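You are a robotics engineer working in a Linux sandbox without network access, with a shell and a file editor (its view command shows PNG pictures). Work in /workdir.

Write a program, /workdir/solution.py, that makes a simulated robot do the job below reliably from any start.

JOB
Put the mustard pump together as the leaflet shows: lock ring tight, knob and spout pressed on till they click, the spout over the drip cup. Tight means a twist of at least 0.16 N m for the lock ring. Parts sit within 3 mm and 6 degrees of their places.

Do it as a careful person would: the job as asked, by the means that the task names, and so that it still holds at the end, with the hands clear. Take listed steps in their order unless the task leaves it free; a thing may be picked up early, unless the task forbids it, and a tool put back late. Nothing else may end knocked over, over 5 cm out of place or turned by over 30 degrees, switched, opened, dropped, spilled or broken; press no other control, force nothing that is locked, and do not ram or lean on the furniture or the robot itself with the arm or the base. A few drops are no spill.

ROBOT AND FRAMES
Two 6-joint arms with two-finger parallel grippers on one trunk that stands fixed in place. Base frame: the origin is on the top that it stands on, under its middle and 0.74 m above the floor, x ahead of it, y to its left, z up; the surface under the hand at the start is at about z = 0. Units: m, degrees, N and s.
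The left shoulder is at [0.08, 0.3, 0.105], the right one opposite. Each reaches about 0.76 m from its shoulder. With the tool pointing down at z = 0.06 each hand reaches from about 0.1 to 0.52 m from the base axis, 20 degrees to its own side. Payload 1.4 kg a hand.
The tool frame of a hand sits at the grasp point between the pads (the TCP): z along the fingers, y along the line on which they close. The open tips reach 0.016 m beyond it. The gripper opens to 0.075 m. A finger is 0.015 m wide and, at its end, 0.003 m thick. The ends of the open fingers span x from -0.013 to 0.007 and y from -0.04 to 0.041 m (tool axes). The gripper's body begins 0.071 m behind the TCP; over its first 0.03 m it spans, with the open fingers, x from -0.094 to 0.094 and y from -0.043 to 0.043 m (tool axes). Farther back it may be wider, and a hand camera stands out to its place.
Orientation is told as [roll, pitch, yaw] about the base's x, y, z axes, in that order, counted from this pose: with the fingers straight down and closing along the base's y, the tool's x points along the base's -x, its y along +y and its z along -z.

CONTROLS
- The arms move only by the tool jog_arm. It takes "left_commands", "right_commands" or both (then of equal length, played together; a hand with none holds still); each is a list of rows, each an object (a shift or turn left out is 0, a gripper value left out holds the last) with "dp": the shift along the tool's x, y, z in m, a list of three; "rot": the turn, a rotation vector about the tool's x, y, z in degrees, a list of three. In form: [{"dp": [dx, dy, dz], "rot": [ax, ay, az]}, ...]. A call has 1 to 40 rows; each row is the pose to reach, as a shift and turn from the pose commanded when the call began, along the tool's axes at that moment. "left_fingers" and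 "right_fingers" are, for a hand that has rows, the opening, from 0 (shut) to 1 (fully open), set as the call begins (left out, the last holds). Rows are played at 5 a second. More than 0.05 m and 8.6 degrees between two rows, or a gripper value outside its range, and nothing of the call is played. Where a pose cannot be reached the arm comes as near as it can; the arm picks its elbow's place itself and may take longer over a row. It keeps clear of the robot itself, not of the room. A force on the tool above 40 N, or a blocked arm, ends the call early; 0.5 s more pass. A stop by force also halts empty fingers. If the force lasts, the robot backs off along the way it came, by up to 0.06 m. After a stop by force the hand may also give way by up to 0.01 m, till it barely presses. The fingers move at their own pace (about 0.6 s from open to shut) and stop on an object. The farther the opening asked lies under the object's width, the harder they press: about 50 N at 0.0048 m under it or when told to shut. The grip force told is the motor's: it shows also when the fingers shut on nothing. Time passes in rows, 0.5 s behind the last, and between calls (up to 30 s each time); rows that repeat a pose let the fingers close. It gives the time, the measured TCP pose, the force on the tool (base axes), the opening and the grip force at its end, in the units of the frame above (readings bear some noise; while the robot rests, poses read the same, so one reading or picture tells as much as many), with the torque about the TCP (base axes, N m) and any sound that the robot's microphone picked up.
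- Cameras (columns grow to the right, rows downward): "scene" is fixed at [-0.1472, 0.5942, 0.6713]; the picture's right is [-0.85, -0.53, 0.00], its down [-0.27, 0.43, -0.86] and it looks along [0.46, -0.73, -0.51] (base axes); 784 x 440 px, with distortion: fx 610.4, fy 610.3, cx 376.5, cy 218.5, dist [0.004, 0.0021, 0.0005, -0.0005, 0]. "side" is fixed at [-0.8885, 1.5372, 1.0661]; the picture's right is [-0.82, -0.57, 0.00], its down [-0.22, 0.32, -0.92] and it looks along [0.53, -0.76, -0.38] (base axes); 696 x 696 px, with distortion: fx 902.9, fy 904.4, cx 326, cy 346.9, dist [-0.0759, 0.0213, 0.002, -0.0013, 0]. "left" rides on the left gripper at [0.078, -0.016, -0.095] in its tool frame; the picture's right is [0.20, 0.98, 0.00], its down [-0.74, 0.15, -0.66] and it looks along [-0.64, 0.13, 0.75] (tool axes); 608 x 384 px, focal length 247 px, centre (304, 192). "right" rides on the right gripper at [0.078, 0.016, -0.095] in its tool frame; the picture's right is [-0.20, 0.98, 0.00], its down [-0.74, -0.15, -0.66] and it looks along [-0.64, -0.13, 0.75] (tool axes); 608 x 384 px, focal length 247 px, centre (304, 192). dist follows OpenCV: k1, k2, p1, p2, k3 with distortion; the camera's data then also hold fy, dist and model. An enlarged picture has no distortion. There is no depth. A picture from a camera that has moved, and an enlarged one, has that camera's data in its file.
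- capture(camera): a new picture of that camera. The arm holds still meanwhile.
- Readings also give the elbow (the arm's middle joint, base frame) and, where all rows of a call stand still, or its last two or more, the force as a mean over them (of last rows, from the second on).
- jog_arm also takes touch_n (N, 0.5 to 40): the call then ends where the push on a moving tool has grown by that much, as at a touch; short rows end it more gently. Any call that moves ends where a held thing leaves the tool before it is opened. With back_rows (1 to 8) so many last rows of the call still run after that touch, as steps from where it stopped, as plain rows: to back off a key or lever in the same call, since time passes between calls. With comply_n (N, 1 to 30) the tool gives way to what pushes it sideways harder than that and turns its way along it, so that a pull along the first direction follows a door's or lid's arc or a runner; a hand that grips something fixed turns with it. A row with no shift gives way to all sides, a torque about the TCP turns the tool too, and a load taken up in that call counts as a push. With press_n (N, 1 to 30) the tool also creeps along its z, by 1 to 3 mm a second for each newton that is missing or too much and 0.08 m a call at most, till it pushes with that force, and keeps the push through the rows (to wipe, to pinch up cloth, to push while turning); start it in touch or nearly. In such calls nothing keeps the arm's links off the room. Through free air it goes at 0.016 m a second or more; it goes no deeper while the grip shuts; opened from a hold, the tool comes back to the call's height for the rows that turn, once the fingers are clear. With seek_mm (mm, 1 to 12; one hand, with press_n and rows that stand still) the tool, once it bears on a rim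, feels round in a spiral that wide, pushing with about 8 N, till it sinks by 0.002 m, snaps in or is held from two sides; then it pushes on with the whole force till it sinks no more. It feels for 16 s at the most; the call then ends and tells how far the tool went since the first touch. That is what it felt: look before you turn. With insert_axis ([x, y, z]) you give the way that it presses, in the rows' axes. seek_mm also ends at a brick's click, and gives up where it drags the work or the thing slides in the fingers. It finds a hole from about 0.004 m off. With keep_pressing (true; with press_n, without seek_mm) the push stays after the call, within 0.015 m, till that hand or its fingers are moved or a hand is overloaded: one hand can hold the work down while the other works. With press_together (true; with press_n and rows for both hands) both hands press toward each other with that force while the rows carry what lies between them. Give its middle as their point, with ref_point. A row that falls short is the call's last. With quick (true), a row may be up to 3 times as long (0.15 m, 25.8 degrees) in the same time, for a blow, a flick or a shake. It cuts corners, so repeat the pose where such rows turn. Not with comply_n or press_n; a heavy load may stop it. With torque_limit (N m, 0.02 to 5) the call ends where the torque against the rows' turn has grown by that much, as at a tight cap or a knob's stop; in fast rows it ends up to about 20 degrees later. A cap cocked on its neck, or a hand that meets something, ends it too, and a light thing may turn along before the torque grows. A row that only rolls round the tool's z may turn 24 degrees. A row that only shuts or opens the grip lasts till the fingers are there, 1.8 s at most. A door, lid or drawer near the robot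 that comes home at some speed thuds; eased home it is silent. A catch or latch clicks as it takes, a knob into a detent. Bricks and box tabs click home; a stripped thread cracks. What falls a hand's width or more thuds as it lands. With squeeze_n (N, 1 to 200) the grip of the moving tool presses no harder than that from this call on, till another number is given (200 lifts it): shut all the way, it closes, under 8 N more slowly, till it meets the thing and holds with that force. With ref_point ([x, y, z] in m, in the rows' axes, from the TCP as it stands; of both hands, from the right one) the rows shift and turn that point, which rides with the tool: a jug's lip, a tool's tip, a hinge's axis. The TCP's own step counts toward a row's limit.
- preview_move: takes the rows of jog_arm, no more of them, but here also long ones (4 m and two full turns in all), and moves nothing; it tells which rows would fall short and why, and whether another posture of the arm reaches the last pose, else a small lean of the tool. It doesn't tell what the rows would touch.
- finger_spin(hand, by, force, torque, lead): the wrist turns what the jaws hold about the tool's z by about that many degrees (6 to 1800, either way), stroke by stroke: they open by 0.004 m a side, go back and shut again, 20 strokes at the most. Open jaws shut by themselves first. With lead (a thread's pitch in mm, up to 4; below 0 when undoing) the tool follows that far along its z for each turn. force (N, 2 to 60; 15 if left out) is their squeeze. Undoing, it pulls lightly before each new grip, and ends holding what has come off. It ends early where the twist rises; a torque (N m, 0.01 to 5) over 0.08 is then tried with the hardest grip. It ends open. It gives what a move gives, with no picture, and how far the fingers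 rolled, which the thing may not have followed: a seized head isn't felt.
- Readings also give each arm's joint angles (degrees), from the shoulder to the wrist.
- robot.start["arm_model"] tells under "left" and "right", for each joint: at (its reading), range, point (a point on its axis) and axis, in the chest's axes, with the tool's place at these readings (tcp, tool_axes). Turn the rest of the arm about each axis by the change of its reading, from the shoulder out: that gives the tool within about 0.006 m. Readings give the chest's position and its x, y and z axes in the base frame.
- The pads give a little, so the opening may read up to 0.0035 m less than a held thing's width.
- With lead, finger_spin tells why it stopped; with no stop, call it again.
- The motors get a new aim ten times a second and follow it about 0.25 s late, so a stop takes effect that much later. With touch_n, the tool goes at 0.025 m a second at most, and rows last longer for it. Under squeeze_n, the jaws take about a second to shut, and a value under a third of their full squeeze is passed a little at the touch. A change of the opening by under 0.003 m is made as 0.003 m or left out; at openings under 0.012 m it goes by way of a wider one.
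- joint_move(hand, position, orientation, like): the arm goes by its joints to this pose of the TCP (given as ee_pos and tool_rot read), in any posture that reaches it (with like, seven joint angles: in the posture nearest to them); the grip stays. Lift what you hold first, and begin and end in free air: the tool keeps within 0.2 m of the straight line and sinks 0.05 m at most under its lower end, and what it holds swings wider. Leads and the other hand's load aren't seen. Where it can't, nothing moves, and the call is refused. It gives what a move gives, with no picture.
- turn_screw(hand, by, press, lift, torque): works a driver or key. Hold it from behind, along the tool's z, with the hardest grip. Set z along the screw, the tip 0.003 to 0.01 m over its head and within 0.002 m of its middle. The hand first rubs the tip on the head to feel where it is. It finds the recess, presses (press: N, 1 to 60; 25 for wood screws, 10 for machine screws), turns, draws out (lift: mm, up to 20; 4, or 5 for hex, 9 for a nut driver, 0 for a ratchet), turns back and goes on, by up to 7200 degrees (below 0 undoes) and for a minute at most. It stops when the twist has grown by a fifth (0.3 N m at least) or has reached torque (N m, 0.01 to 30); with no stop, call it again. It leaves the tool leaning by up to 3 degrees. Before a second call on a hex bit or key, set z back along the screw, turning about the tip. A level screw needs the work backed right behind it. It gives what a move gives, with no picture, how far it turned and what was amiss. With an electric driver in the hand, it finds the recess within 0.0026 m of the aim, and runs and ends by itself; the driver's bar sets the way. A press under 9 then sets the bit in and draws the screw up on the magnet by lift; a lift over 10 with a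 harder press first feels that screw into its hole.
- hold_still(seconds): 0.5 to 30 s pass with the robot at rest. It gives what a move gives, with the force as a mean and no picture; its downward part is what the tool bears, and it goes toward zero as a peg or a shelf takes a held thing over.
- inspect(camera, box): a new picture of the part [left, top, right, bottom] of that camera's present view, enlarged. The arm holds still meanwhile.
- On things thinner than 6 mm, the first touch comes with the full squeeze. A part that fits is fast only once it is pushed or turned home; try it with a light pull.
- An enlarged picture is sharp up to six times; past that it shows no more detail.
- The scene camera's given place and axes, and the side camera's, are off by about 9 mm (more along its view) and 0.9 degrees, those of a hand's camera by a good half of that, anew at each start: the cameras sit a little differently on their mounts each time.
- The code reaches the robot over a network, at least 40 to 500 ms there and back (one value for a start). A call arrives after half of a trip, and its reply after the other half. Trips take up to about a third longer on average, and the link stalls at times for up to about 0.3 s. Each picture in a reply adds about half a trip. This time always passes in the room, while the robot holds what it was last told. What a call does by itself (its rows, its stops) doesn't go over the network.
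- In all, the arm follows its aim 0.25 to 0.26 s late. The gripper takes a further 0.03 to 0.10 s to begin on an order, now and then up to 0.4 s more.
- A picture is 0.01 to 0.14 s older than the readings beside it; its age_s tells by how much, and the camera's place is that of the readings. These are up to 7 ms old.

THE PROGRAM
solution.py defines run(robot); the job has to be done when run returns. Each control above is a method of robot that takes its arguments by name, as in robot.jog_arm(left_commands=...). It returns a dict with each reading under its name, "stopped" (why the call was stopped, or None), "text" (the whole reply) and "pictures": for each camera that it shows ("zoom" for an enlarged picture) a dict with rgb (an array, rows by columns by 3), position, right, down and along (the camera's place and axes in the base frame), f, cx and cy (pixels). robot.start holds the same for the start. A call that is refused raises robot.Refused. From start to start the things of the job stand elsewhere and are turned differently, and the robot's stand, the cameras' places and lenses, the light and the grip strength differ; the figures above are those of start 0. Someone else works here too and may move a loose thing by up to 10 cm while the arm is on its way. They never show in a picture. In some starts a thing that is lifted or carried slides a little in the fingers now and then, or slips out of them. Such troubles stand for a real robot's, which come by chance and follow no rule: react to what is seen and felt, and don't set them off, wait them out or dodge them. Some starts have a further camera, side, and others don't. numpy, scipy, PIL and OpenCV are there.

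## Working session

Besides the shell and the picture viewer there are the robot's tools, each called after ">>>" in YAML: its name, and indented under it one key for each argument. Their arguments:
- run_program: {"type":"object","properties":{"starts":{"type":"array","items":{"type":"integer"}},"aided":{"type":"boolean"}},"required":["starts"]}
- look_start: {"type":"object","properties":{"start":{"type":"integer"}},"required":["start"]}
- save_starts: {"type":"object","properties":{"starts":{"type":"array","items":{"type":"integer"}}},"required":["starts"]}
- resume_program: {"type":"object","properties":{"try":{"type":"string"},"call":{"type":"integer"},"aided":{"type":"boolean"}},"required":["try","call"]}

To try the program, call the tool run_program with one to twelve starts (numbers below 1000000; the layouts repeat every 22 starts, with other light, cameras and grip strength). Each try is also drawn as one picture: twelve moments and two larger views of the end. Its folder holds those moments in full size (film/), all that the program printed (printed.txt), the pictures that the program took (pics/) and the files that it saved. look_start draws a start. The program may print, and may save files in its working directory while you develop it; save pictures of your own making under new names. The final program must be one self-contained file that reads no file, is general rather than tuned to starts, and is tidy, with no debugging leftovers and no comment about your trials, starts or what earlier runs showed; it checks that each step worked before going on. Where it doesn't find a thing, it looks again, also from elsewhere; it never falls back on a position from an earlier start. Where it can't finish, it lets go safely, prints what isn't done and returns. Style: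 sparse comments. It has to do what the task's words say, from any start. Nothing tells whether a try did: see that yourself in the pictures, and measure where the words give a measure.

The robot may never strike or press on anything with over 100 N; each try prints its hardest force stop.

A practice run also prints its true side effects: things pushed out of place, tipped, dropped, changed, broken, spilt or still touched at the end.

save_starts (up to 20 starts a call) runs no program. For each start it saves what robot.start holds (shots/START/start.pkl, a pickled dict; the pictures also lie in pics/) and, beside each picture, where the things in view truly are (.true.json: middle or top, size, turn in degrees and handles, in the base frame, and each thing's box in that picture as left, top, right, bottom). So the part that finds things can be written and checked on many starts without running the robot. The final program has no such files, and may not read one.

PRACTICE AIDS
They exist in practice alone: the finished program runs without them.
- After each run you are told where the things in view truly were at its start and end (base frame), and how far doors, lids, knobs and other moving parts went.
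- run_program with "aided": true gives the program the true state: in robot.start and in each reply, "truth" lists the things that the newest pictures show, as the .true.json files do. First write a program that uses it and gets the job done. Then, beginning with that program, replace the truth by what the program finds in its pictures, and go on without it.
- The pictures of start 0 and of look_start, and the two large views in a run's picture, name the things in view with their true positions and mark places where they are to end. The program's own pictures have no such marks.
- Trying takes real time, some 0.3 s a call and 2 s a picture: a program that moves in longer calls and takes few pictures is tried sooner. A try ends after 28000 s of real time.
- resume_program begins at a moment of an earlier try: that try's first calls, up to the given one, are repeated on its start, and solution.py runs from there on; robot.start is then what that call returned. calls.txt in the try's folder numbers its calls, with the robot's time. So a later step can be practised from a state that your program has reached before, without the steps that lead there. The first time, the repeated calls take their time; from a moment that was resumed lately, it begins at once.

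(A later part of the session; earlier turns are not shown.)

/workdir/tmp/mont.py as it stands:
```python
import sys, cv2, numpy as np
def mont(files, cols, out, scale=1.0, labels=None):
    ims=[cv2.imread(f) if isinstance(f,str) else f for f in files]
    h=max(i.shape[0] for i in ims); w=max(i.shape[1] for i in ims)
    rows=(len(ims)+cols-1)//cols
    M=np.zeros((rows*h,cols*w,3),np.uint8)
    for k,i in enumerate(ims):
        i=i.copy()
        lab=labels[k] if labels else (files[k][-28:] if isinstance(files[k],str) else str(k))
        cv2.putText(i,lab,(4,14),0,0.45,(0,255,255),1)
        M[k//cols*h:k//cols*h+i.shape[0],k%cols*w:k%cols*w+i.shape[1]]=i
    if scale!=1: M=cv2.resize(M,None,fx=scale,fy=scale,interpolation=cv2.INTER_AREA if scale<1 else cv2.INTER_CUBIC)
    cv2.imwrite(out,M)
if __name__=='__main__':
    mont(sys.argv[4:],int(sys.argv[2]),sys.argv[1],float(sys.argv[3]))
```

```bash
cd /workdir; cat src/j_plan.py; cat dev/lib.py
```

```text
# ---------------------------------------------------------------- choosing grips

SPINS = turn(EZ, np.arange(0, 360, 10) * DEG)
TILTS = turn(EY, np.arange(-180, 180, 7.5) * DEG)
DETOUR, TOUCH = 2.5, 1.5 * MM
SPOTS = np.vstack([grid(np.linspace(-0.11, 0.11, 7), np.linspace(-0.26, 0.26, 15), 0.012),
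                   grid((-0.19, -0.23), np.linspace(-0.24, 0.24, 13), 0)])


@cache
def grips(part, hold):
    """The tool's poses in the part's frame, by kind and spin, and what each costs."""
    kinds = np.vstack([TILTS @ DOWN @ shift(-pad) for pad in hold.pads])
    G = hold.frame @ SPINS @ kinds[:, None]
    tried, itself = (G[:, :1] if part.round else G).reshape(-1, 4, 4), [(part.shape, np.eye(4))]
    free = clearance(itself, moved(tried, hand_balls("left", hold.width + 4 * MM)), 0.001) > 0
    for back in (0.015, 0.03, APPROACH):
        free[free] = clearance(itself, moved(drawn_back(tried[free], back), hand_balls("left", hold.open)), 0.003) > 0.002
    price = hold.price + 0.4 * (np.arange(len(kinds)) // len(TILTS))
    cost = np.where(free.reshape(len(kinds), -1), price[:, None], np.inf) * np.ones(len(SPINS))
    useful = np.isfinite(cost).any(1)
    return G[useful].reshape(-1, 4, 4), cost[useful].ravel()


def strain(arm, ways):
    """Joint angles for rows of tool poses, and how awkward each row is: infinite if it is out of reach."""
    q, margin = arm.solve(ways)
    first, margin = q[..., 0, :], margin.min(-1)
    cost = (2 * ramp(margin, 12 * DEG, 3 * DEG) + 0.8 * np.abs(first[..., 4] - np.pi / 2) + 0.3 * np.abs(first[..., 5])
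            + ramp(first[..., 0], 25 * DEG, 75 * DEG))
    return q, np.where(margin > 3 * DEG, cost, np.inf)


def effort(arm, ways, gap, things, least=0.0):
    """The cost of each row of tool poses: infinite unless all can be taken. Only the first may be tight.

    It costs more where the jar hides the place from the hand's camera."""
    q, cost = strain(arm, ways)
    ok, room = np.flatnonzero(np.isfinite(cost)), np.full(len(ways), np.inf)
    for k in range(ways.shape[1]):
        for some in np.array_split(ok, len(ok) // 400 + 1) if len(ok) else ():
            room[some] = np.minimum(room[some], arm.room_left(q[some, k], things, gap, fine=True) - (k > 0) * 0.0015)
        ok = ok[room[ok] > least]
    near = inv(arm.room.pose("well")) @ ways[ok]
    for k in range(3):
        cost[ok] += WELL.hides(near[:, 0, :3, 3], (near[:, k] @ arm.carried(arm.camera))[:, :3, 3])
    return np.where(room > least, cost + 1.5 * ramp(room, 0.007, 0), np.inf)


def cheapest(options):
    return min(options, key=lambda option: option[0], default=(np.inf,))


class Planner:
    """Chooses grips. leeway is how much tighter than usual a grip may be."""

    def __init__(self, room):
        self.room, self.leeway, self.known, self.tried, self.failures = room, 0.0, {}, [], Counter()

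    def goal(self, part):
        """Where a part belongs, going by the thing that takes it."""
        seat = self.room.pose("well") @ part.seat
        if part.base == "well":
            return seat
        mouth = part.seat[None, :3, 3] + part.entry * EZ
        offset = apply(self.room.pose(part.base) @ inv(part.base.seat), mouth) - apply(self.room.pose("well"), mouth)
        return shift(offset[0]) @ seat

    def some_best(self, cost, count):
        """The cheapest entry and a few other cheap ones."""
        noise = self.room.rng.normal(size=(count, len(cost))) * np.linspace(0, 0.8, count)[:, None]
        return [k for k in np.unique((cost + noise).argmin(1)) if np.isfinite(cost[k])] if len(cost) else []

    def picking(self, arm, part, hold, tools, leeway=0.0):
        """The cost of taking or leaving a part at each tool pose. The fingertips may touch what it lies on."""
        things = [(s, raised(T, -TOUCH * (s is TABLE or s is BOARD))) for s, T in self.room.things(part)]
        ways = np.stack([tools, drawn_back(tools, APPROACH / 2), drawn_back(tools, APPROACH), raised(tools, 0.035)], 1)
        return effort(arm, ways, hold.open, things, -0.0005 - self.leeway - leeway)

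    def placing(self, arm, part, hold, G, leeway=0.0):
        """The cost of setting the part in with each grip, and the height at which to let go."""
        tools, things = self.goal(part) @ G, self.room.things(part)
        cost, drops = np.full(len(G), np.inf), np.zeros(len(G))
        for drop in part.drops if hold.final else ():
            k = np.flatnonzero(np.isinf(cost))
            low = raised(tools[k], drop)
            ways = np.stack([low, drawn_back(low, APPROACH / 2), drawn_back(low, APPROACH),
                             raised(tools[k], max(part.entry, drop) + 0.015)], 1)
            cost[k], drops[k] = effort(arm, ways, hold.loose, things, 0.001 - leeway) + 30 * (drop - part.drops[0]), drop
            k = k[np.isfinite(cost[k])]
            cost[k[clearance(things, moved(raised(tools[k], drop), finger_balls(hold.width)), 0.002) < 0.001 - leeway]] = np.inf
        if part in SNAPS:
            cost += 1.5 * ramp(softness(arm.hand, arm.solve(tools)[0]), 4.5 * MM, 7.5 * MM)
        return cost + 1.5 * np.arccos(-tools[:, 2, 2].clip(-1, 1)), drops

    def final_grips(self, arm, part, hold):
        """The cost of setting the part in with each of a hold's grips."""
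        if (arm, hold) not in self.known:
            G, price = grips(part, hold)
            cost, ok = np.full(len(G), np.inf), np.isfinite(price)
            cost[ok] = self.placing(arm, part, hold, G[ok])[0]
            self.known[arm, hold] = np.repeat(cost.reshape(-1, len(SPINS)).min(1), len(SPINS)) if part.round else cost
        return self.known[arm, hold]

    def stroke(self, part):
        """The arm, the first grip and the angle of the longest clockwise turn round a seated part."""
        hold, options = part.holds[0], []
        G, price = grips(part, hold)
        tools = self.goal(part) @ G
        ways = np.stack([tools, raised(tools, part.drops[0]), drawn_back(tools, APPROACH / 2)], 1)
        for arm in self.room.arms:
            cost = (effort(arm, ways, hold.loose, self.room.things(part), 0.002) + price).reshape(-1, len(SPINS))
            for count in range(4, 18):
                runs = np.mean([np.roll(cost, k, 1) for k in range(count + 1)], axis=0)
                options.append((2 * runs.min() - count, arm, G[runs.argmin()], count * 10 * DEG))
        if np.isinf(cheapest(options)[0]):
            raise Failed("no room to turn the " + part.name)
        return cheapest(options)[1:]

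    def handover(self, arm, part, hold, G, n=2500):
        """The cost of passing a part to the other hand, the part's pose for that, and the other's hold and grip."""
        taker, rng, pairs, options = arm.other, self.room.rng, [], []
        giver = [solid for back in (0, 0.025, APPROACH) for solid in arm.solids(drawn_back(G, back), hold.loose)]
        for other in part.holds:
            H, price = grips(part, other)
            cost = price + self.final_grips(taker, part, other)
            for back in (0, 0.025, APPROACH):
                ok = np.flatnonzero(np.isfinite(cost))
                gap = clearance(giver, moved(drawn_back(H[ok], back), hand_balls(taker.hand, other.open)), 0.03)
                cost[ok] += np.where(gap > 0.007, ramp(gap, 0.03, 0.007) * (1 + (back == 0)), np.inf)
            pairs += [(cost[k], other, H[k]) for k in self.some_best(cost, n // 300)]
        tools = (shift(rng.uniform((0.16, -0.16, 0.13), (0.42, 0.16, 0.36), (n, 3))) @ turn(EZ, rng.uniform(-np.pi, np.pi, n))
                 @ turn(EY, np.arccos(rng.uniform(-0.4, 1, n))) @ DOWN @ turn(EZ, rng.uniform(-np.pi, np.pi, n)))
        way = lambda T: np.stack([T, drawn_back(T, APPROACH)], 1)
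        tools, things = tools[np.isfinite(strain(arm, way(tools))[1])], self.room.things(part)
        q, giving = strain(arm, way(tools))
        giving[arm.room_left(q[:, 0], things, load=moved(inv(G), part.balls)) < 0.025] = np.inf
        for cost, other, H in pairs:
            p, taking = strain(taker, way(tools @ inv(G) @ H))
            total = cost + 0.6 * (giving + taking) + 3 * tools[:, 2, 3]
            for k in np.argsort(total)[:8]:
                if (np.isfinite(total[k]) and taker.room_left(p[k], things, other.open).min() > 0.025
                        and taker.room_left(p[k, 1:], [arm.cloud(q[k, 0], hold.width)], other.open)[0] > 0.02):
                    options.append((total[k] - 1.5, tools[k] @ inv(G), other, H))
                    break
        return self.handover(arm, part, hold, G, 4 * n) if pairs and not options and n < 10000 else cheapest(options)

    def free_places(self, part, posture):
        """Free poses of a part round the board, given its posture over the origin."""
        room = self.room
        wide = np.vstack([part.balls[::2] + [x, y, 4 * MM, 0] for x in (-0.012, 0.012) for y in (-0.012, 0.012)])
        steady = (SPOTS[:, 2] == 0) | (np.abs(SPOTS[:, :2]) < np.array([0.15, 0.3]) - 0.7 * part.shape.radius).all(1)
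        T = room.pose("board") @ shift(room.rng.choice(SPOTS[steady], 500)) @ turn(EZ, room.rng.uniform(0, 7, 500)) @ posture
        return T[clearance(room.things(part), moved(T, wide), 0.003) > 0.002][:150]

    def resting_places(self, part):
        """Free poses in which to put a part down, and the cost of fitting it from each."""
        if part not in self.known:
            room, places, costs = self.room, [], []
            for tilt in part.rests:
                T = self.free_places(part, rest(part, tilt))
                best = np.full(len(T), np.inf)
                for arm in room.arms:
                    for hold in part.holds:
                        G, price = grips(part, hold)
                        price = price + self.final_grips(arm, part, hold)
                        G, price = G[np.isfinite(price)], price[np.isfinite(price)]
                        ok = clearance([(TABLE, np.eye(4))], moved(rest(part, tilt) @ G, hand_balls(arm.hand, hold.open))) > -TOUCH
                        if ok.any() and len(T):
                            tools = T[:, None] @ G[ok]
                            k = np.argsort(price[ok] + strain(arm, tools[:, :, None])[1], axis=1)[:, :4]
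                            cost = self.picking(arm, part, hold, tools[np.arange(len(T))[:, None], k].reshape(-1, 4, 4))
                            best = np.minimum(best, (cost.reshape(k.shape) + price[ok][k]).min(1))
                places.append(T)
                costs.append(best + (part.round and tilt != 0))
            self.known[part] = np.vstack(places), np.concatenate(costs)
        return self.known[part]

    def putting_down(self, arm, part, hold, G, at_worst=np.inf):
        """The cost of putting a part down and fitting it from there, and its pose there."""
        T, cost = self.resting_places(part)
        cost = np.minimum(cost, at_worst)
        ok = np.flatnonzero(np.isfinite(cost))
        cost[ok] += 0.6 * self.picking(arm, part, hold, T[ok] @ G)
        return cheapest(zip(cost, T))

    def onward(self, arm, part, hold, G, leeway=0.0):
        """The cheapest way on with a part in a hand: its cost, the step's name and its arguments."""
        spins = SPINS if part.round else SPINS[:1]
        cost, drops = self.placing(arm, part, hold, spins @ G, leeway)
        options = [(cost.min() + 1.5 * self.failures["place"] ** 2, "place", spins[cost.argmin()], drops[cost.argmin()])]
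        if options[0][0] > 7:
            for name, (cost, *how) in (("hand_over", self.handover(arm, part, hold, G) if part is not LID else (np.inf,)),
                                       ("put_down", self.putting_down(arm, part, hold, G))):
                options.append((cost + DETOUR + 1.5 * self.failures[name] ** 2, name, *how))
        return cheapest(options)

    def first_grip(self, part):
        """The cost of fitting a part, and the arm, hold and grip with which to pick it up."""
        options, picks, self.known, self.failures = [], [], {}, Counter()
        for arm in self.room.arms:
            for hold in part.holds:
                G, cost = grips(part, hold)
                tools, cost = self.room.pose(part) @ G, cost.copy()
                cost[tools[:, 2, 2] > 0.1] = np.inf
                for T in self.tried:
                    cost += 1.5 * ramp(np.abs(tools - T)[:, :3] @ [0.5, 0.5, 0.5, 30] @ np.ones(3), 1.2, 0)
                ok = np.isfinite(cost)
                cost[ok] += self.picking(arm, part, hold, tools[ok])
                if np.isfinite(cost).any():
                    total = cost + self.final_grips(arm, part, hold)
                    options.append((total.min(), arm, hold, G[total.argmin()]))
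                    picks += [(cost[k], arm, hold, G[k]) for k in self.some_best(cost, 5)]
        for cost, arm, hold, G in sorted(picks, key=lambda pick: pick[0])[:10]:
            if cost + DETOUR + 3 < cheapest(options)[0]:
                options.append((cost + self.onward(arm, part, hold, G)[0], arm, hold, G))
        return cheapest(options)
import os; os.environ.setdefault("OPENBLAS_NUM_THREADS","1")
import glob,sys,pickle,json,os,time
sys.path.insert(0,'/workdir/tmp')
from mont import mont
for _f in sorted(glob.glob('/workdir/src/*.py')): exec(compile(open(_f).read(),_f,'exec'))
np.set_printoptions(precision=2,suppress=True,linewidth=170)
def draw(pic,items,things=(),gamma=.8,scale=1,crop=None,pad=25):
    im=(255*(pic.levels[0][...,::-1]/255)**gamma).astype(np.uint8).copy()
    o=np.zeros(2); us=[outline_in(pic,s,T,things,700) for s,T in items]
    if crop:
        U=np.vstack([u[0] for u in us])
        if len(U)<3: return np.zeros((crop,crop,3),np.uint8)
        c=(U.min(0)+U.max(0))/2; h=(U.max(0)-U.min(0)).max()/2+pad; scale=crop/2/h; o=c-h
    size=(crop,crop) if crop else tuple((pic.size*scale).astype(int))
    im=cv2.warpAffine(im,np.array([[scale,0,-o[0]*scale],[0,scale,-o[1]*scale]]),size,flags=cv2.INTER_CUBIC)
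    for u,n,st,J in us:
        for p,s in zip((u-o)*scale,st): cv2.circle(im,(int(round(p[0])),int(round(p[1]))),1 if scale>1.5 else 0,(0,255,0) if s>=0 else (255,0,255),-1)
    return im
def fmt(T): 
    return '[%6.1f %6.1f %6.1f] yaw %6.1f lean %4.1f'%(*(T[:3,3]*1e3),heading(T)/DEG,lean(T)/DEG)
TN={'drip cup':'drip cup','lid':'pump lid','barrel':'pump barrel','ball':'valve ball','plunger':'pump plunger','lock ring':'lock ring','knob':'pump knob','spout':'pump spout','spring':'pump spring'}
class Tap:
    """dev wrapper of the robot: logs calls, keeps the newest truth"""
    def __init__(s,robot):
        s.robot=robot; s.start=robot.start; s.truth={t['name']:t for t in robot.start.get('truth',[])}; s.n=0; s.clock=0; s.last=robot.start
        s.obs=[]; s.Refused=robot.Refused; s.f=open('log.txt','w'); s.t0=time.process_time()
    def log(s,*a):
        if s.obs: o=s.obs; s.obs=[]; s.log(' obs',' | '.join(o))
        print('#%d t%.0f c%.0f'%(s.n,s.clock,time.process_time()-s.t0),*a,file=s.f,flush=True)
    def __getattr__(s,k):
        def call(**kw):
            try: r=getattr(s.robot,k)(**kw); s.n+=1
            except s.Refused as e: s.log('REFUSED',k,e); raise
            for t in r.get('truth') or []: s.truth[t['name']]=t
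            if 'clock' in r: s.clock=r['clock']; s.last=r
            if r.get('stopped'): s.log('STOPPED',r['stopped'][:90])
            for l in r.get('text','').split('\n'):
                if 'out of reach' in l: s.log('REACH',l[50:200])
            for key in r:
                if 'sound' in key or 'hear' in key: s.log('SOUND',key,r[key])
            return r
        return call
def instrument(tap,save=False):
    global fit_pose
    orig=Room.observe
    def observe(self,pic,name,*a,**k):
        T0=self.pose(name); fit=orig(self,pic,name,*a,**k); nm=getattr(name,'name',name); c=self.shape(name).centre
        d=(apply(fit.T,c[None])-apply(T0,c[None]))[0]*1e3
        if fit.count: tap.obs.append('%s:%s %.2f%s/%d %.1f'%(pic.camera[0],nm[-5:],fit.score,'' if fit.good else '!',fit.count,length(d)))
        if save and fit.count and (nm not in('well','board') or save>1): cv2.imwrite('o%03d_%s_%s.jpg'%(tap.n,pic.camera[0],nm.replace(' ','')),draw(pic,[(self.shape(name),self.pose(name))],self.screens(name,*k.get('without',())))[::(1 if pic.camera=='scene' else -1),::(1 if pic.camera=='scene' else -1)])
        return fit
    Room.observe=observe
def slim(p): return dict(on_board=getattr(p,'on_board',None),data=p.data,T=p.T,camera=p.camera,blockers=[('c',np.c_[s.c,s.r],B) if isinstance(s,Cloud) else ('s',[FINGERS[1],FINGERS[-1],PALM].index(s),B) for s,B in p.blockers],grey=p.grey)
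def fat(d):
    p=Picture(d['data'],d['T'],[(Cloud(b[1]) if b[0]=='c' else (FINGERS[1],FINGERS[-1],PALM)[b[1]],b[2]) for b in d['blockers'] if isinstance(b,tuple)]); p.camera=d['camera']; p.grey=d['grey']; p.on_board=d.get('on_board'); return p
import copyreg
def _part(n): return next(p for p in PARTS if p.name==n)
class _P(pickle.Pickler):
    def persistent_id(s,o):
        if isinstance(o,Part): return ('p',o.name)
        if isinstance(o,Hold): return next(('h',p.name,p.holds.index(o)) for p in PARTS if o in p.holds)
        if isinstance(o,Tap): return ('t',)
        if isinstance(o,Cloud): return ('c',np.c_[o.c,o.r])
        if o is LEAFLET or o is LEAFLET_ANYWHERE: return ('l',o is LEAFLET)
        if isinstance(o,Picture): return ('pic',slim(o) if hasattr(o,'camera') else dict(data=o.data,T=o.T,camera=None,blockers=[],grey=o.grey))
        if isinstance(o,(Job,Room,Arm,Belief,Planner)) : return None
def save(job,name):
    objs=dict(job=job.__dict__.copy(),room=job.room.__dict__.copy(),belief=job.room.belief.__dict__,arms=[a.__dict__.copy() for a in job.room.arms])
    for k in ('room','plan','finder'): objs['job'].pop(k,None)
    for k in ('belief','arms','robot'): objs['room'].pop(k)
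    objs['room']['last']={k:v for k,v in job.room.last.items() if k!='pictures'}
    for a in objs['arms']: a.pop('room')
    objs['n']=job.room.robot.n; objs['truth']=job.room.robot.truth
    _P(open(name+'.pkl','wb')).dump(objs); job.room.robot.log('SAVED',name)
def load(path,tap):
    class U(pickle.Unpickler):
        def persistent_load(s,i): return _part(i[1]) if i[0]=='p' else _part(i[1]).holds[i[2]] if i[0]=='h' else fat(i[1]) if i[0]=='pic' else Cloud(i[1]) if i[0]=='c' else (LEAFLET_ANYWHERE,LEAFLET)[i[1]] if i[0]=='l' else tap
    o=U(open(path,'rb')).load(); job=Job.__new__(Job); room=Room.__new__(Room); b=Belief(); b.__dict__.update(o['belief'])
    for h in SIDE:
        if (h,'flex') not in b.slots: b.renew((h,'flex'),np.diag(JOINT_FLEX**2))
    room.heard=''; room.wary=False; room.leaflet=(LEAFLET_ANYWHERE,LEAFLET_AT); room.cloths=[]; room.__dict__.update(o['room'],belief=b,robot=tap,arms=[])
    for a in o['arms']: arm=Arm.__new__(Arm); arm.__dict__.update(dict(adrift=True,bend=np.zeros(6),offset=np.zeros(6),lead=np.zeros(6),friction=FRICTION),**a); arm.room=room; room.arms.append(arm)
    job.snapped=[]; job.__dict__.update(o['job'],room=room,plan=Planner(room))
    if 'Finder' in globals(): job.finder=Finder(room)
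    if tap is not None: tap.n=o['n']; tap.truth=o['truth']; room.last=tap.start if 'right_ee_pos' in tap.start else room.last
    return job
def wrapm(cls,name,before=None,after=None):
    orig=getattr(cls,name)
    def f(self,*a,**k):
        if before: before(self,*a,**k)
        r=orig(self,*a,**k)
        if after: after(self,r,*a,**k)
        return r
    setattr(cls,name,f)
def trace(tap):
    L=tap.log
    wrapm(Arm,'settle',after=lambda s,r,T,*a,**k: L(' settle',s.hand[0],(s.tool()-T)[:3,3]*1e3,'off',(s.offset/DEG).round(1),*(('dq',((s.q-s.aim)/DEG).round(1),'q',(s.q/DEG).round(),tap.last.get(s.hand+'_ft_force')) if r>0.004 else ())))
    wrapm(Arm,'glide',after=lambda s,r,T,*a,**k: sys._getframe(2).f_code.co_name!='settle' and L(' glide',s.hand[0],'z %.1f'%(T[2,3]*1e3),(s.tool()-T)[:3,3]*1e3,'F',tap.last.get(s.hand+'_ft_force'),'T',tap.last.get(s.hand+'_torque')))
    wrapm(Arm,'travel',after=lambda s,r,q,*a,**k: L(' travel',s.hand[0],np.round(q/DEG).astype(int),(s.tool()-s.tool(q))[:3,3]*1e3))
    wrapm(Arm,'grip',after=lambda s,r,*a,**k: L(' grip',s.hand[0],'%.1f'%(s.gap*1e3),tap.last.get(s.hand+'_gripper_force')))
    wrapm(Room,'hang',before=lambda s,p,par,T,*a,**k: sys._getframe(2).f_code.co_name=='catch_slip' and L(' SLIP',(T-s.pose(p))[:3,3]*1e3,(lambda v:'%.2f/%d %.2f/%d ev %.0f'%(v['same'].score,v['same'].count,v['slid'].score,v['slid'].count,v['move']@v['slid'].info@v['move']))(sys._getframe(2).f_locals)))
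    wrapm(Job,'lower',before=lambda s,a,p,t,e: L(' lower aside %.1f h %.1f end %.1f'%(s.aside(p)*1e3,s.height(p)*1e3,e*1e3)),after=lambda s,r,a,p,t,e: L(' lowered',r,'aside %.1f h %.1f'%(s.aside(p)*1e3,s.height(p)*1e3)))
    def gt(s,p):
        t=tap.truth.get(TN[p.name]); w=tap.truth.get('mustard well')
        return t and w and 'truth %s yaw %s tilt %s well %s %s'%(t['centre'],t['yaw'],t['tilt'],w['centre'][:2],w['yaw'])
    wrapm(Job,'fit',before=lambda s,p: L('=====',p.name),after=lambda s,r,p: (L('DONE',p.name,fmt(inv(s.room.pose('well'))@s.room.pose(p)),gt(s,p)),save(s,'s_'+p.name.replace(' ',''))))
    wrapm(Job,'recover',before=lambda s,p,e: L('TROUBLE',type(e).__name__,e,gt(s,p)))
    wrapm(Job,'grasp',before=lambda s,a,p,h,G: L('GRASP',p.name,a.hand,p.holds.index(h),'tilt %.0f'%(np.arccos(-(s.room.pose(p)@G)[2,2])/DEG),fmt(s.room.pose(p))))
    wrapm(Job,'pick',after=lambda s,r,p: save(s,'s_held%d'%tap.n))
    wrapm(Belief,'widen',before=lambda s,a,b,f: tap.obs.append('WIDEN'))
    wrapm(Job,'peer_in',after=lambda s,r,a,p: L('PEER',p.name,r))
    wrapm(Job,'sits',after=lambda s,r,p: s.over_pump(p) and L('SITS',r,'aside %.1f h %.1f'%(s.aside(p)*1e3,s.height(p)*1e3)))
    wrapm(Planner,'onward',after=lambda s,r,a,p,h,G,leeway=0: leeway and L('ONWARD',r[1],'%.1f'%r[0]))
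    wrapm(Finder,'look_closer',after=lambda s,r,p,spot: L('CLOSER',p.name,r))
    wrapm(Finder,'search',after=lambda s,r,parts,*a: L('FOUND',[(p.name[-4:],(s.room.pose(p)[:3]@np.r_[p.shape.centre,1]*1e3).round().astype(int).tolist(),round(lean(s.room.pose(p))/DEG)) for p in parts]))
def from_truth(job,tap,p):
    room=job.room; t=tap.truth[TN[p.name]]; off=room.pose('board')[:3,3]-np.r_[tap.truth['blue drying board']['centre'][:2],0]
    T=shift(np.array(t['centre'])+off)@turn(EZ,(t['yaw']+90)*DEG)@shift(-p.shape.centre); room.hang(p,'board',T,(2,2,.4),(.3,.3,2)); tap.log('TRUTH',p.name,t)

def devrun(robot,resume=None,parts=None,pics=True):
    tap=Tap(robot); instrument(tap,pics); trace(tap); job=load(resume,tap) if resume else Job(tap)
    try:
        if not resume: job.finder.search(PARTS,job.room.calibrate()); save(job,'s_found')
        for part in parts or PARTS:
            if part not in job.seated: job.fit(part)
    except (Failed,robot.Refused) as e: print('Gave up:',e); tap.log('GAVE UP',e)
    job.withdraw(); tap.log('END',[p.name for p in PARTS if p not in job.seated]); print('left',[p.name for p in PARTS if p not in job.seated])
```

```bash
cd /workdir; cat src/k_job.py
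```

```text
# ---------------------------------------------------------------- the job

class Job:
    def __init__(self, robot):
        self.room = Room(robot)
        self.plan, self.finder = Planner(self.room), Finder(self.room)
        self.seated, self.snapped = [], []

    def holder(self, part):
        return next((arm for arm in self.room.arms if arm.held is part), None)

    def bases(self):
        return ["well"] + [base for base in (LID, BARREL, PLUNGER) if base in self.seated]

    def site(self, part, top):
        """The corners of a box round where a part goes in."""
        goal = self.plan.goal(part)
        below = goal[:3, 3] + grid((-0.04, 0.04), (-0.04, 0.04), part.entry - 0.035)
        return np.vstack([self.room.around(part, raised(goal, top)), self.room.around("well") if part is LID else below])

    def height(self, part):
        return ((self.room.pose(part) - self.plan.goal(part)) @ np.r_[part.shape.centre, 1])[2]

    def aside(self, part):
        return apart(part, self.room.pose(part), raised(self.plan.goal(part), self.height(part)))

    def over_pump(self, part):
        return part in self.room.belief and self.aside(part) < 0.03 and self.height(part) < part.entry + 0.06

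    # ------------------------------------------------------------ measuring

    def gauge(self, cameras, part, points=None):
        """Measures a part with each camera and, where points give the view, the pump too. Gives in how many it was seen."""
        room, arm = self.room, self.holder(part)
        pics = [room.picture(camera, room.around(part) if points is None else points) for camera in cameras]
        if points is not None:
            fits = [room.observe(pic, name) for pic in pics for name in self.bases()]
            if sum(fit.count for fit in fits) > 100 and not any(fit.good for fit in fits):
                raise Shifted("the well is not where it was")
        if arm and arm.camera in cameras:
            self.catch_slip(arm, [pic for pic in pics if pic.camera == arm.camera or part is SPRING])
        return sum(room.observe(pic, part).good for pic in pics)

    def catch_slip(self, arm, pics):
        """Looks whether the held part has slid or turned between the pads."""
        room, part = self.room, arm.held
        for pic in pics:
            pic.T = room.pose(pic.camera)
        T, screens = room.pose(part), room.screens(part)
        fit = lambda T, mm, deg: fit_pose(part.shape, T, pics, doubt_of(
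            part, T, (mm, 0.7, mm), (0.7, deg, 0.7), arm.tool(), arm.hold.frame[:3, 3]), screens, slack=0.7 * MM)
        down = -T[:3, 2] if part is SPRING else -EZ
        same = fit(T, 1, 1)
        slid = max((fit(shift(k * PITCH * down) @ T, 3, 5) for k in range(-1, 4)), key=Fit.merit)
        move = untwist(inv(T) @ slid.T)
        if slid.merit() > same.merit() + 0.04 and move @ slid.info @ move > 40:
            room.hang(part, arm.hand, slid.T, (2, 0.5, 2), (0.7, 2, 0.7), arm.tool())
        else:
            room.loosen(part, (0.4, 0.1, 0.4), (0.1, 0.5, 0.1), arm.tool())

    def recheck(self, part, cameras, doubt):
        """Measures a part on the pump anew. Gives in how many pictures it was seen."""
        self.room.loosen_well(doubt, doubt)
        self.room.loosen(part, (0.5 * doubt, 0.5 * doubt, 2 * doubt), doubt)
        return self.gauge(cameras, part, self.site(part, 0.01))

    def peer_in(self, arm, part):
        """Looks down the barrel for a part. Tells whether it is there."""
        room, seat, outer = self.room, self.plan.goal(BALL), ("board", "well", LID) + HIDDEN
        mouth = room.pose(BARREL)[:3, 3] + grid((-0.02, 0.02), (-0.02, 0.02), 0.128)
        room.post(arm, apply(seat, BALL.balls[::4, :3]), without=outer, height=(89, 90), distance=(0.22, 0.32))
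        room.hang(part, "well", self.plan.goal(part), (2, 2, 1), 1)
        pic = room.picture(arm.camera, mouth)
        for name in (LID, BARREL):
            room.observe(pic, name)
        return room.observe(pic, part, without=outer).good

    # ------------------------------------------------------------ taking and leaving

    def grasp(self, arm, part, hold, G):
        room, giver = self.room, self.holder(part)
        at = lambda back: drawn_back(room.pose(part) @ G, back)
        upright = not giver and np.sin(lean(room.pose(part))) < 0.05

        def look(*cameras):
            if not any(self.gauge([camera], part) for camera in cameras):
                raise Failed("the %s is not where it was" % part.name)

        arm.travel(arm.solve(at(APPROACH))[0], hold.open)
        arm.hold = hold
        if not giver:
            room.register(room.picture(arm.camera))
        room.loosen(part, (2, 2, 0.3 if upright else 1), (0.5, 0.5, 2) if upright else 2)
        look(arm.camera)
        self.gauge(["scene"], part)
        if not giver and np.isinf(self.plan.picking(arm, part, hold, at(0)[None], 2 * MM)[0]):
            raise Failed("the %s lies otherwise than it seemed" % part.name)
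        arm.settle(at(0.025), tries=1)
        look(arm.camera, "scene")
        for _ in range(3):
            arm.settle(at(0), step=0.005, tries=2)
            self.gauge([arm.camera], part)
            miss = length((arm.tool() - at(0))[:3, 3])
            if miss < (1.3 if part is BALL else 2) * MM:
                break
        if miss > 6 * MM:
            raise Failed("the hand does not get to the " + part.name)
        if hold.width < 0.013 and not (upright or giver):
            arm.glide(raised(arm.tool(), -3 * MM))
        arm.grip(0, part.squeeze)
        if part is BALL and arm.gap > hold.width + 0.7 * MM:  # the tips have caught its stand
            arm.grip(hold.loose)
            arm.settle(raised(arm.tool(), 2.5 * MM), tries=2)
            arm.grip(0, part.squeeze)
        if not -4 * MM < arm.gap - hold.width < 1.5 * MM:
            raise Failed("the grip missed the " + part.name)
        H = arm.carried(part)
        centre, axis = (H @ hold.frame)[:3, 3], (H @ hold.frame)[:3, 2]
        H = shift(-centre[1] * EY) @ about(centre, swing(axis, unit(axis * [1, 0, 1]))) @ H
        room.hang(part, arm.hand, arm.tool() @ H, (1.5, 0.5, 1.5), (1, 2, 1), arm.tool())
        arm.held, self.plan.failures = part, Counter()

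    def pick(self, part):
        for self.plan.leeway in (0, 2 * MM, 4 * MM):
            cost, *grip = self.plan.first_grip(part)
            if np.isfinite(cost):
                break
        else:
            raise Failed("no grip for the " + part.name)
        arm, hold, G = grip
        self.plan.tried.append(self.room.pose(part) @ G)
        self.grasp(arm, part, hold, G)
        self.lift(arm, 0.045)
        self.gauge([arm.camera], part)

    def lift(self, arm, least):
        """Lifts the held part straight up, and out of the pump if it is in it."""
        part = arm.held
        out = part.entry + 0.012 - self.height(part) if self.over_pump(part) else 0
        arm.glide(raised(arm.tool(), max(out, least)), 0.004)

    def hand_over(self, arm, part, T, hold, G):
        arm.travel(arm.solve(T @ inv(arm.carried(part)))[0])
        self.gauge([arm.camera, "scene"], part)
        taking = moved(self.room.pose(part) @ G, hand_balls(arm.other.hand, hold.open))
        if clearance(arm.solids(), taking[None])[0] > 4 * MM:
            self.grasp(arm.other, part, hold, G)
            arm.let_go()
            self.gauge([arm.other.camera], part)

    def put_down(self, arm, part, T):
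        room, place = self.room, inv(self.room.pose("board")) @ T
        tool = lambda height: raised(room.pose("board") @ place, height) @ inv(arm.carried(part))
        arm.travel(arm.solve(tool(0.035))[0])
        room.register(room.picture(arm.camera))
        self.gauge([arm.camera, "scene"], part)
        arm.settle(tool(0.008), tries=2)
        arm.glide(tool(-0.003), 0.002)
        room.hang(part, "board", room.pose("board") @ place, (3, 3, 0.5), (0.5, 0.5, 3))
        arm.let_go()

    # ------------------------------------------------------------ fitting

    def place(self, arm, part, spin, drop):
        room, watcher = self.room, arm.other
        hover = max(part.entry, drop) + 0.006
        tool = lambda height: raised(self.plan.goal(part), height) @ spin @ inv(arm.carried(part))
        arm.travel(arm.solve(tool(hover + 0.02))[0])
        sweep = [arm.cloud(arm.solve(T)[0]) for T in (tool(drop), drawn_back(tool(drop), APPROACH))]
        cameras = [arm.camera, watcher.camera, "scene"]
        eyes = [room.pose(camera)[:3, 3] for camera in cameras[:2 if self.plan.failures["place"] else 1]]
        room.post(watcher, self.site(part, hover), sweep, eyes, PARTS)
        room.loosen_well(1, 1)
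        if not self.gauge(cameras, part, self.site(part, hover + 0.02)):
            raise Failed("the %s is not seen in the hand" % part.name)
        for _ in range(4):
            arm.settle(tool(hover), 0.7 * MM, point=arm.carried(part)[:3, 3])
            self.gauge(cameras[:2], part, self.site(part, hover))
            if self.aside(part) < 1.2 * MM:
                break
        cost, drops = self.plan.placing(arm, part, arm.hold, spin[None] @ inv(arm.carried(part)), 3 * MM)
        if np.isinf(cost[0]) or self.aside(part) > 5 * MM:
            raise Failed("the %s can't be set in as it is held" % part.name)
        room.heard = ""
        if not self.lower(arm, part, tool, max(drop, drops[0])):
            raise Failed("the %s does not go in" % part.name)
        if part in SNAPS:
            self.press(arm, part)
        room.hang(part, "well", raised(room.pose(part), part.drops[0] * (part is RING) - self.height(part)), 1, 1)
        arm.let_go()
        if not (self.peer_in(arm, part) if part in HIDDEN else self.recheck(part, cameras, 1.5)):
            raise Failed("the %s is not seen in its place" % part.name)

    def lower(self, arm, part, tool, end):
        """Lowers a part in stages, feeling round where it catches. Tells whether it got down to end."""
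        bottom, enough = (end, end + 0.006) if end else (-0.004, part.entry / 2)
        a = np.linspace(0, 5 * np.pi, 30)
        r = np.interp(a, [0, 4 * np.pi, 5 * np.pi], [0.001, 0.0045, 0])
        spiral, level = shift(np.c_[r * np.cos(a), r * np.sin(a), 0 * a]), max(part.entry - 0.007, bottom)
        while True:
            before = self.height(part)
            arm.glide(tool(level), 0.002)
            if self.height(part) > max(level + 0.004, enough):
                lag = np.clip(4 * softness(arm.hand, arm.q), 0.004, 0.008)
                arm.follow(arm.solve(spiral @ tool(max(self.height(part) - lag, bottom)))[0])
            if self.height(part) > max(before - 0.002, enough):
                return False
            if level == bottom and self.height(part) <= enough:
                return True
            level = max(self.height(part) - 0.016, bottom)

    def press(self, arm, part):
        """Presses the held part harder and harder, and then rocks it, till it clicks."""
        room, start = self.room, arm.tool()
        level = lambda: raised(start, (arm.tool() - start)[2, 3])
        a = np.linspace(0, 4 * np.pi, 17)
        rock = about(room.pose(part)[:3, 3], turn(EX, DEG * np.sin(a)) @ turn(EY, DEG * np.sin(a / 2)))
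        for push, way in [(push, rock[:1]) for push in range(5, 27, 3)] + [(23, rock)]:
            if not room.clicked():
                with suppress(Stopped):
                    arm.follow(arm.solve(way @ level())[0], push=push)
        arm.glide(level())
        if room.clicked():
            self.snapped.append(part)

    def screw(self, part):
        """Turns a part down stroke by stroke till it bears the twist."""
        room, hold = self.room, part.holds[0]
        arm, G, angle = self.plan.stroke(part)
        upright = lambda: raised(self.plan.goal(part), self.height(part))
        arc = lambda a, b, step: np.linspace(a, b, int(abs(b - a) / (step * DEG)) + 2)[1:]
        sweep = lambda a, b: arm.follow(arm.solve(upright() @ turn(EZ, arc(a, b, 6)) @ G)[0])
        at, tight = -angle / 2, False
        arm.other.park()
        arm.travel(arm.solve(drawn_back(upright() @ turn(EZ, at) @ G, APPROACH))[0], hold.loose)
        arm.hold = hold
        self.recheck(part, [arm.camera, "scene"], 1.5)
        arm.glide(upright() @ turn(EZ, at) @ G, 0.005)
        for _ in range(int(5 * 2 * np.pi / angle)):
            sweep(at, 0)
            self.recheck(part, [arm.camera], 0.5)
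            arm.settle(upright() @ G, 1.5 * MM, tries=2)
            arm.grip(0, 18)
            start, axis, angles = arm.tool(), upright()[:3, 3], arc(0, -angle, 4)
            way = raised(about(axis, turn(EZ, angles)) @ start, angles / (2 * np.pi) * THREAD - 1 * MM)
            try:
                arm.follow(arm.solve(way)[0], torque_limit=0.22)
            except Stopped:
                tight = self.bears_twist(arm, axis)
            at = wrap(heading(arm.tool() @ inv(start)) + angle / 2) - angle / 2
            arm.play([arm.q])
            arm.grip(hold.loose)
            room.hang(part, "well", raised(upright(), max(at / (2 * np.pi) * THREAD, -self.height(part))), 0.5, 0.3)
            if tight:
                break
        sweep(at, -angle / 2)
        arm.glide(drawn_back(arm.tool(), APPROACH), 0.007)
        if not (tight and self.recheck(part, [arm.camera, "scene"], 1.5) and self.height(part) < 3 * MM):
            self.plan.failures["screw"] += 1
            raise Failed("the %s is not down and tight" % part.name)

    def bears_twist(self, arm, axis):
        """Whether the part stands the twist that is asked and, on top of it, the joints' friction."""
        arm.grip(0, 30 + 10 * self.plan.failures["screw"])
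        start = arm.tool()
        return any(arm.glide(about(axis, turn(EZ, -angle * DEG)) @ start)[arm.hand + "_torque"][2] > 0.4
                   for angle in range(2, 13))

    def sits(self, part):
        """Whether a part that no hand holds is in its place, or ready to be screwed down."""
        if part in SNAPS:
            return part in self.snapped and self.aside(part) < 6 * MM
        return self.aside(part) < (9 if part in HIDDEN else 4.5) * MM and self.height(part) < (0.014 if part is RING else 0.004)

    def step(self, part):
        arm = self.holder(part)
        if arm:
            G = inv(arm.carried(part))
            cost, name, *how = self.plan.onward(arm, part, arm.hold, G, 1.5 * MM)
            if np.isinf(cost) or self.plan.failures[name] > 2:
                return self.lay_aside(arm)
            try:
                getattr(self, name)(arm, part, *how)
            except Failed:
                self.plan.failures[name] += 1
                raise
        elif self.sits(part):
            if part is RING:
                self.screw(part)
            self.seated.append(part)
        else:
            self.pick(part)

    def lay_aside(self, arm):
        """Puts the held part down in a pose in which it rests, or else as it hangs from the fingers."""
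        part, G = arm.held, inv(arm.carried(arm.held))
        cost, *place = self.plan.putting_down(arm, part, arm.hold, G, 12)
        if np.isinf(cost):
            T = DOWN @ inv(G)
            T = self.plan.free_places(part, raised(T, max(-moved(T, part.balls)[:, 2].min(), 0.02)))
            cost, *place = cheapest(zip(self.plan.picking(arm, part, arm.hold, T @ G), T))
        if np.isinf(cost):
            raise Failed("no place to put the %s down" % part.name)
        self.put_down(arm, part, *place)

    # ------------------------------------------------------------ troubles

    def free_hands(self):
        """Takes the hands out of whatever they are close to."""
        for arm in self.room.arms:
            arm.play([arm.q] * 2)
            if arm.held and arm.gap < arm.hold.width - 5 * MM:
                self.room.hang(arm.held, "well", self.room.pose(arm.held), 3, 3)
                arm.held = None
            if arm.held:
                self.lift(arm, 0.01)
            elif arm.hold and arm.room_left(arm.q[None], self.room.things() + [arm.other.cloud()])[0] < 0.01:
                arm.let_go()

    def find_again(self, part):
        """Looks for a part on the pump, if it was last there, and else round about."""
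        room, near = self.room, self.over_pump(part)
        arm = room.arms[1]
        if near and part not in HIDDEN:
            for height in (part.drops[0], part.entry):
                room.hang(part, "well", raised(self.plan.goal(part), height), 3, 3)
                room.post(arm, self.site(part, height), beside=[room.pose("scene")[:3, 3]], without=PARTS)
                arm.other.park()
                if self.recheck(part, [arm.camera, "scene"], 2):
                    return
        elif near and self.peer_in(arm, part):
            return
        elif not near and part in room.belief:
            room.loosen(part, (3, 3, 0.5), (0.5, 0.5, 3))
            arm = min(room.arms, key=lambda arm: length((arm.tool() - room.pose(part))[:3, 3]))
            if room.observe(room.picture(arm.camera, room.around(part)), part, least=0.7, searches=2).good:
                return
        self.finder.search([part])

    def recover(self, part, trouble):
        self.free_hands()
        if isinstance(trouble, Shifted):
            self.finder.find_well()
        if not self.holder(part):
            self.find_again(part)

    def fit(self, part):
        self.plan.tried, trouble = [], None
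        for _ in range(24):
            try:
                if trouble:
                    self.recover(part, trouble)
                trouble = None
                self.step(part)
            except Lost:
                raise
            except (Failed, self.room.robot.Refused) as error:
                trouble = error
            if part in self.seated:
                return
        raise trouble or Failed("the %s does not stay in its place" % part.name)

    def withdraw(self):
        """Puts down what is held and takes the arms away."""
        for arm in self.room.arms:
            with suppress(Failed, self.room.robot.Refused):
                self.free_hands()
                if arm.held:
                    self.lay_aside(arm)
            with suppress(Failed, self.room.robot.Refused):
                arm.park()

    def assemble(self):
        self.finder.search(PARTS, self.room.calibrate())
        for part in PARTS:
            self.fit(part)


def run(robot):
    job = Job(robot)
    try:
        job.assemble()
    except (Failed, robot.Refused) as error:
        print("Gave up:", error)
    job.withdraw()
    left = [part.name for part in PARTS if part not in job.seated]
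    print("Not fitted: " + ", ".join(left) if left else "The pump is put together.")
```

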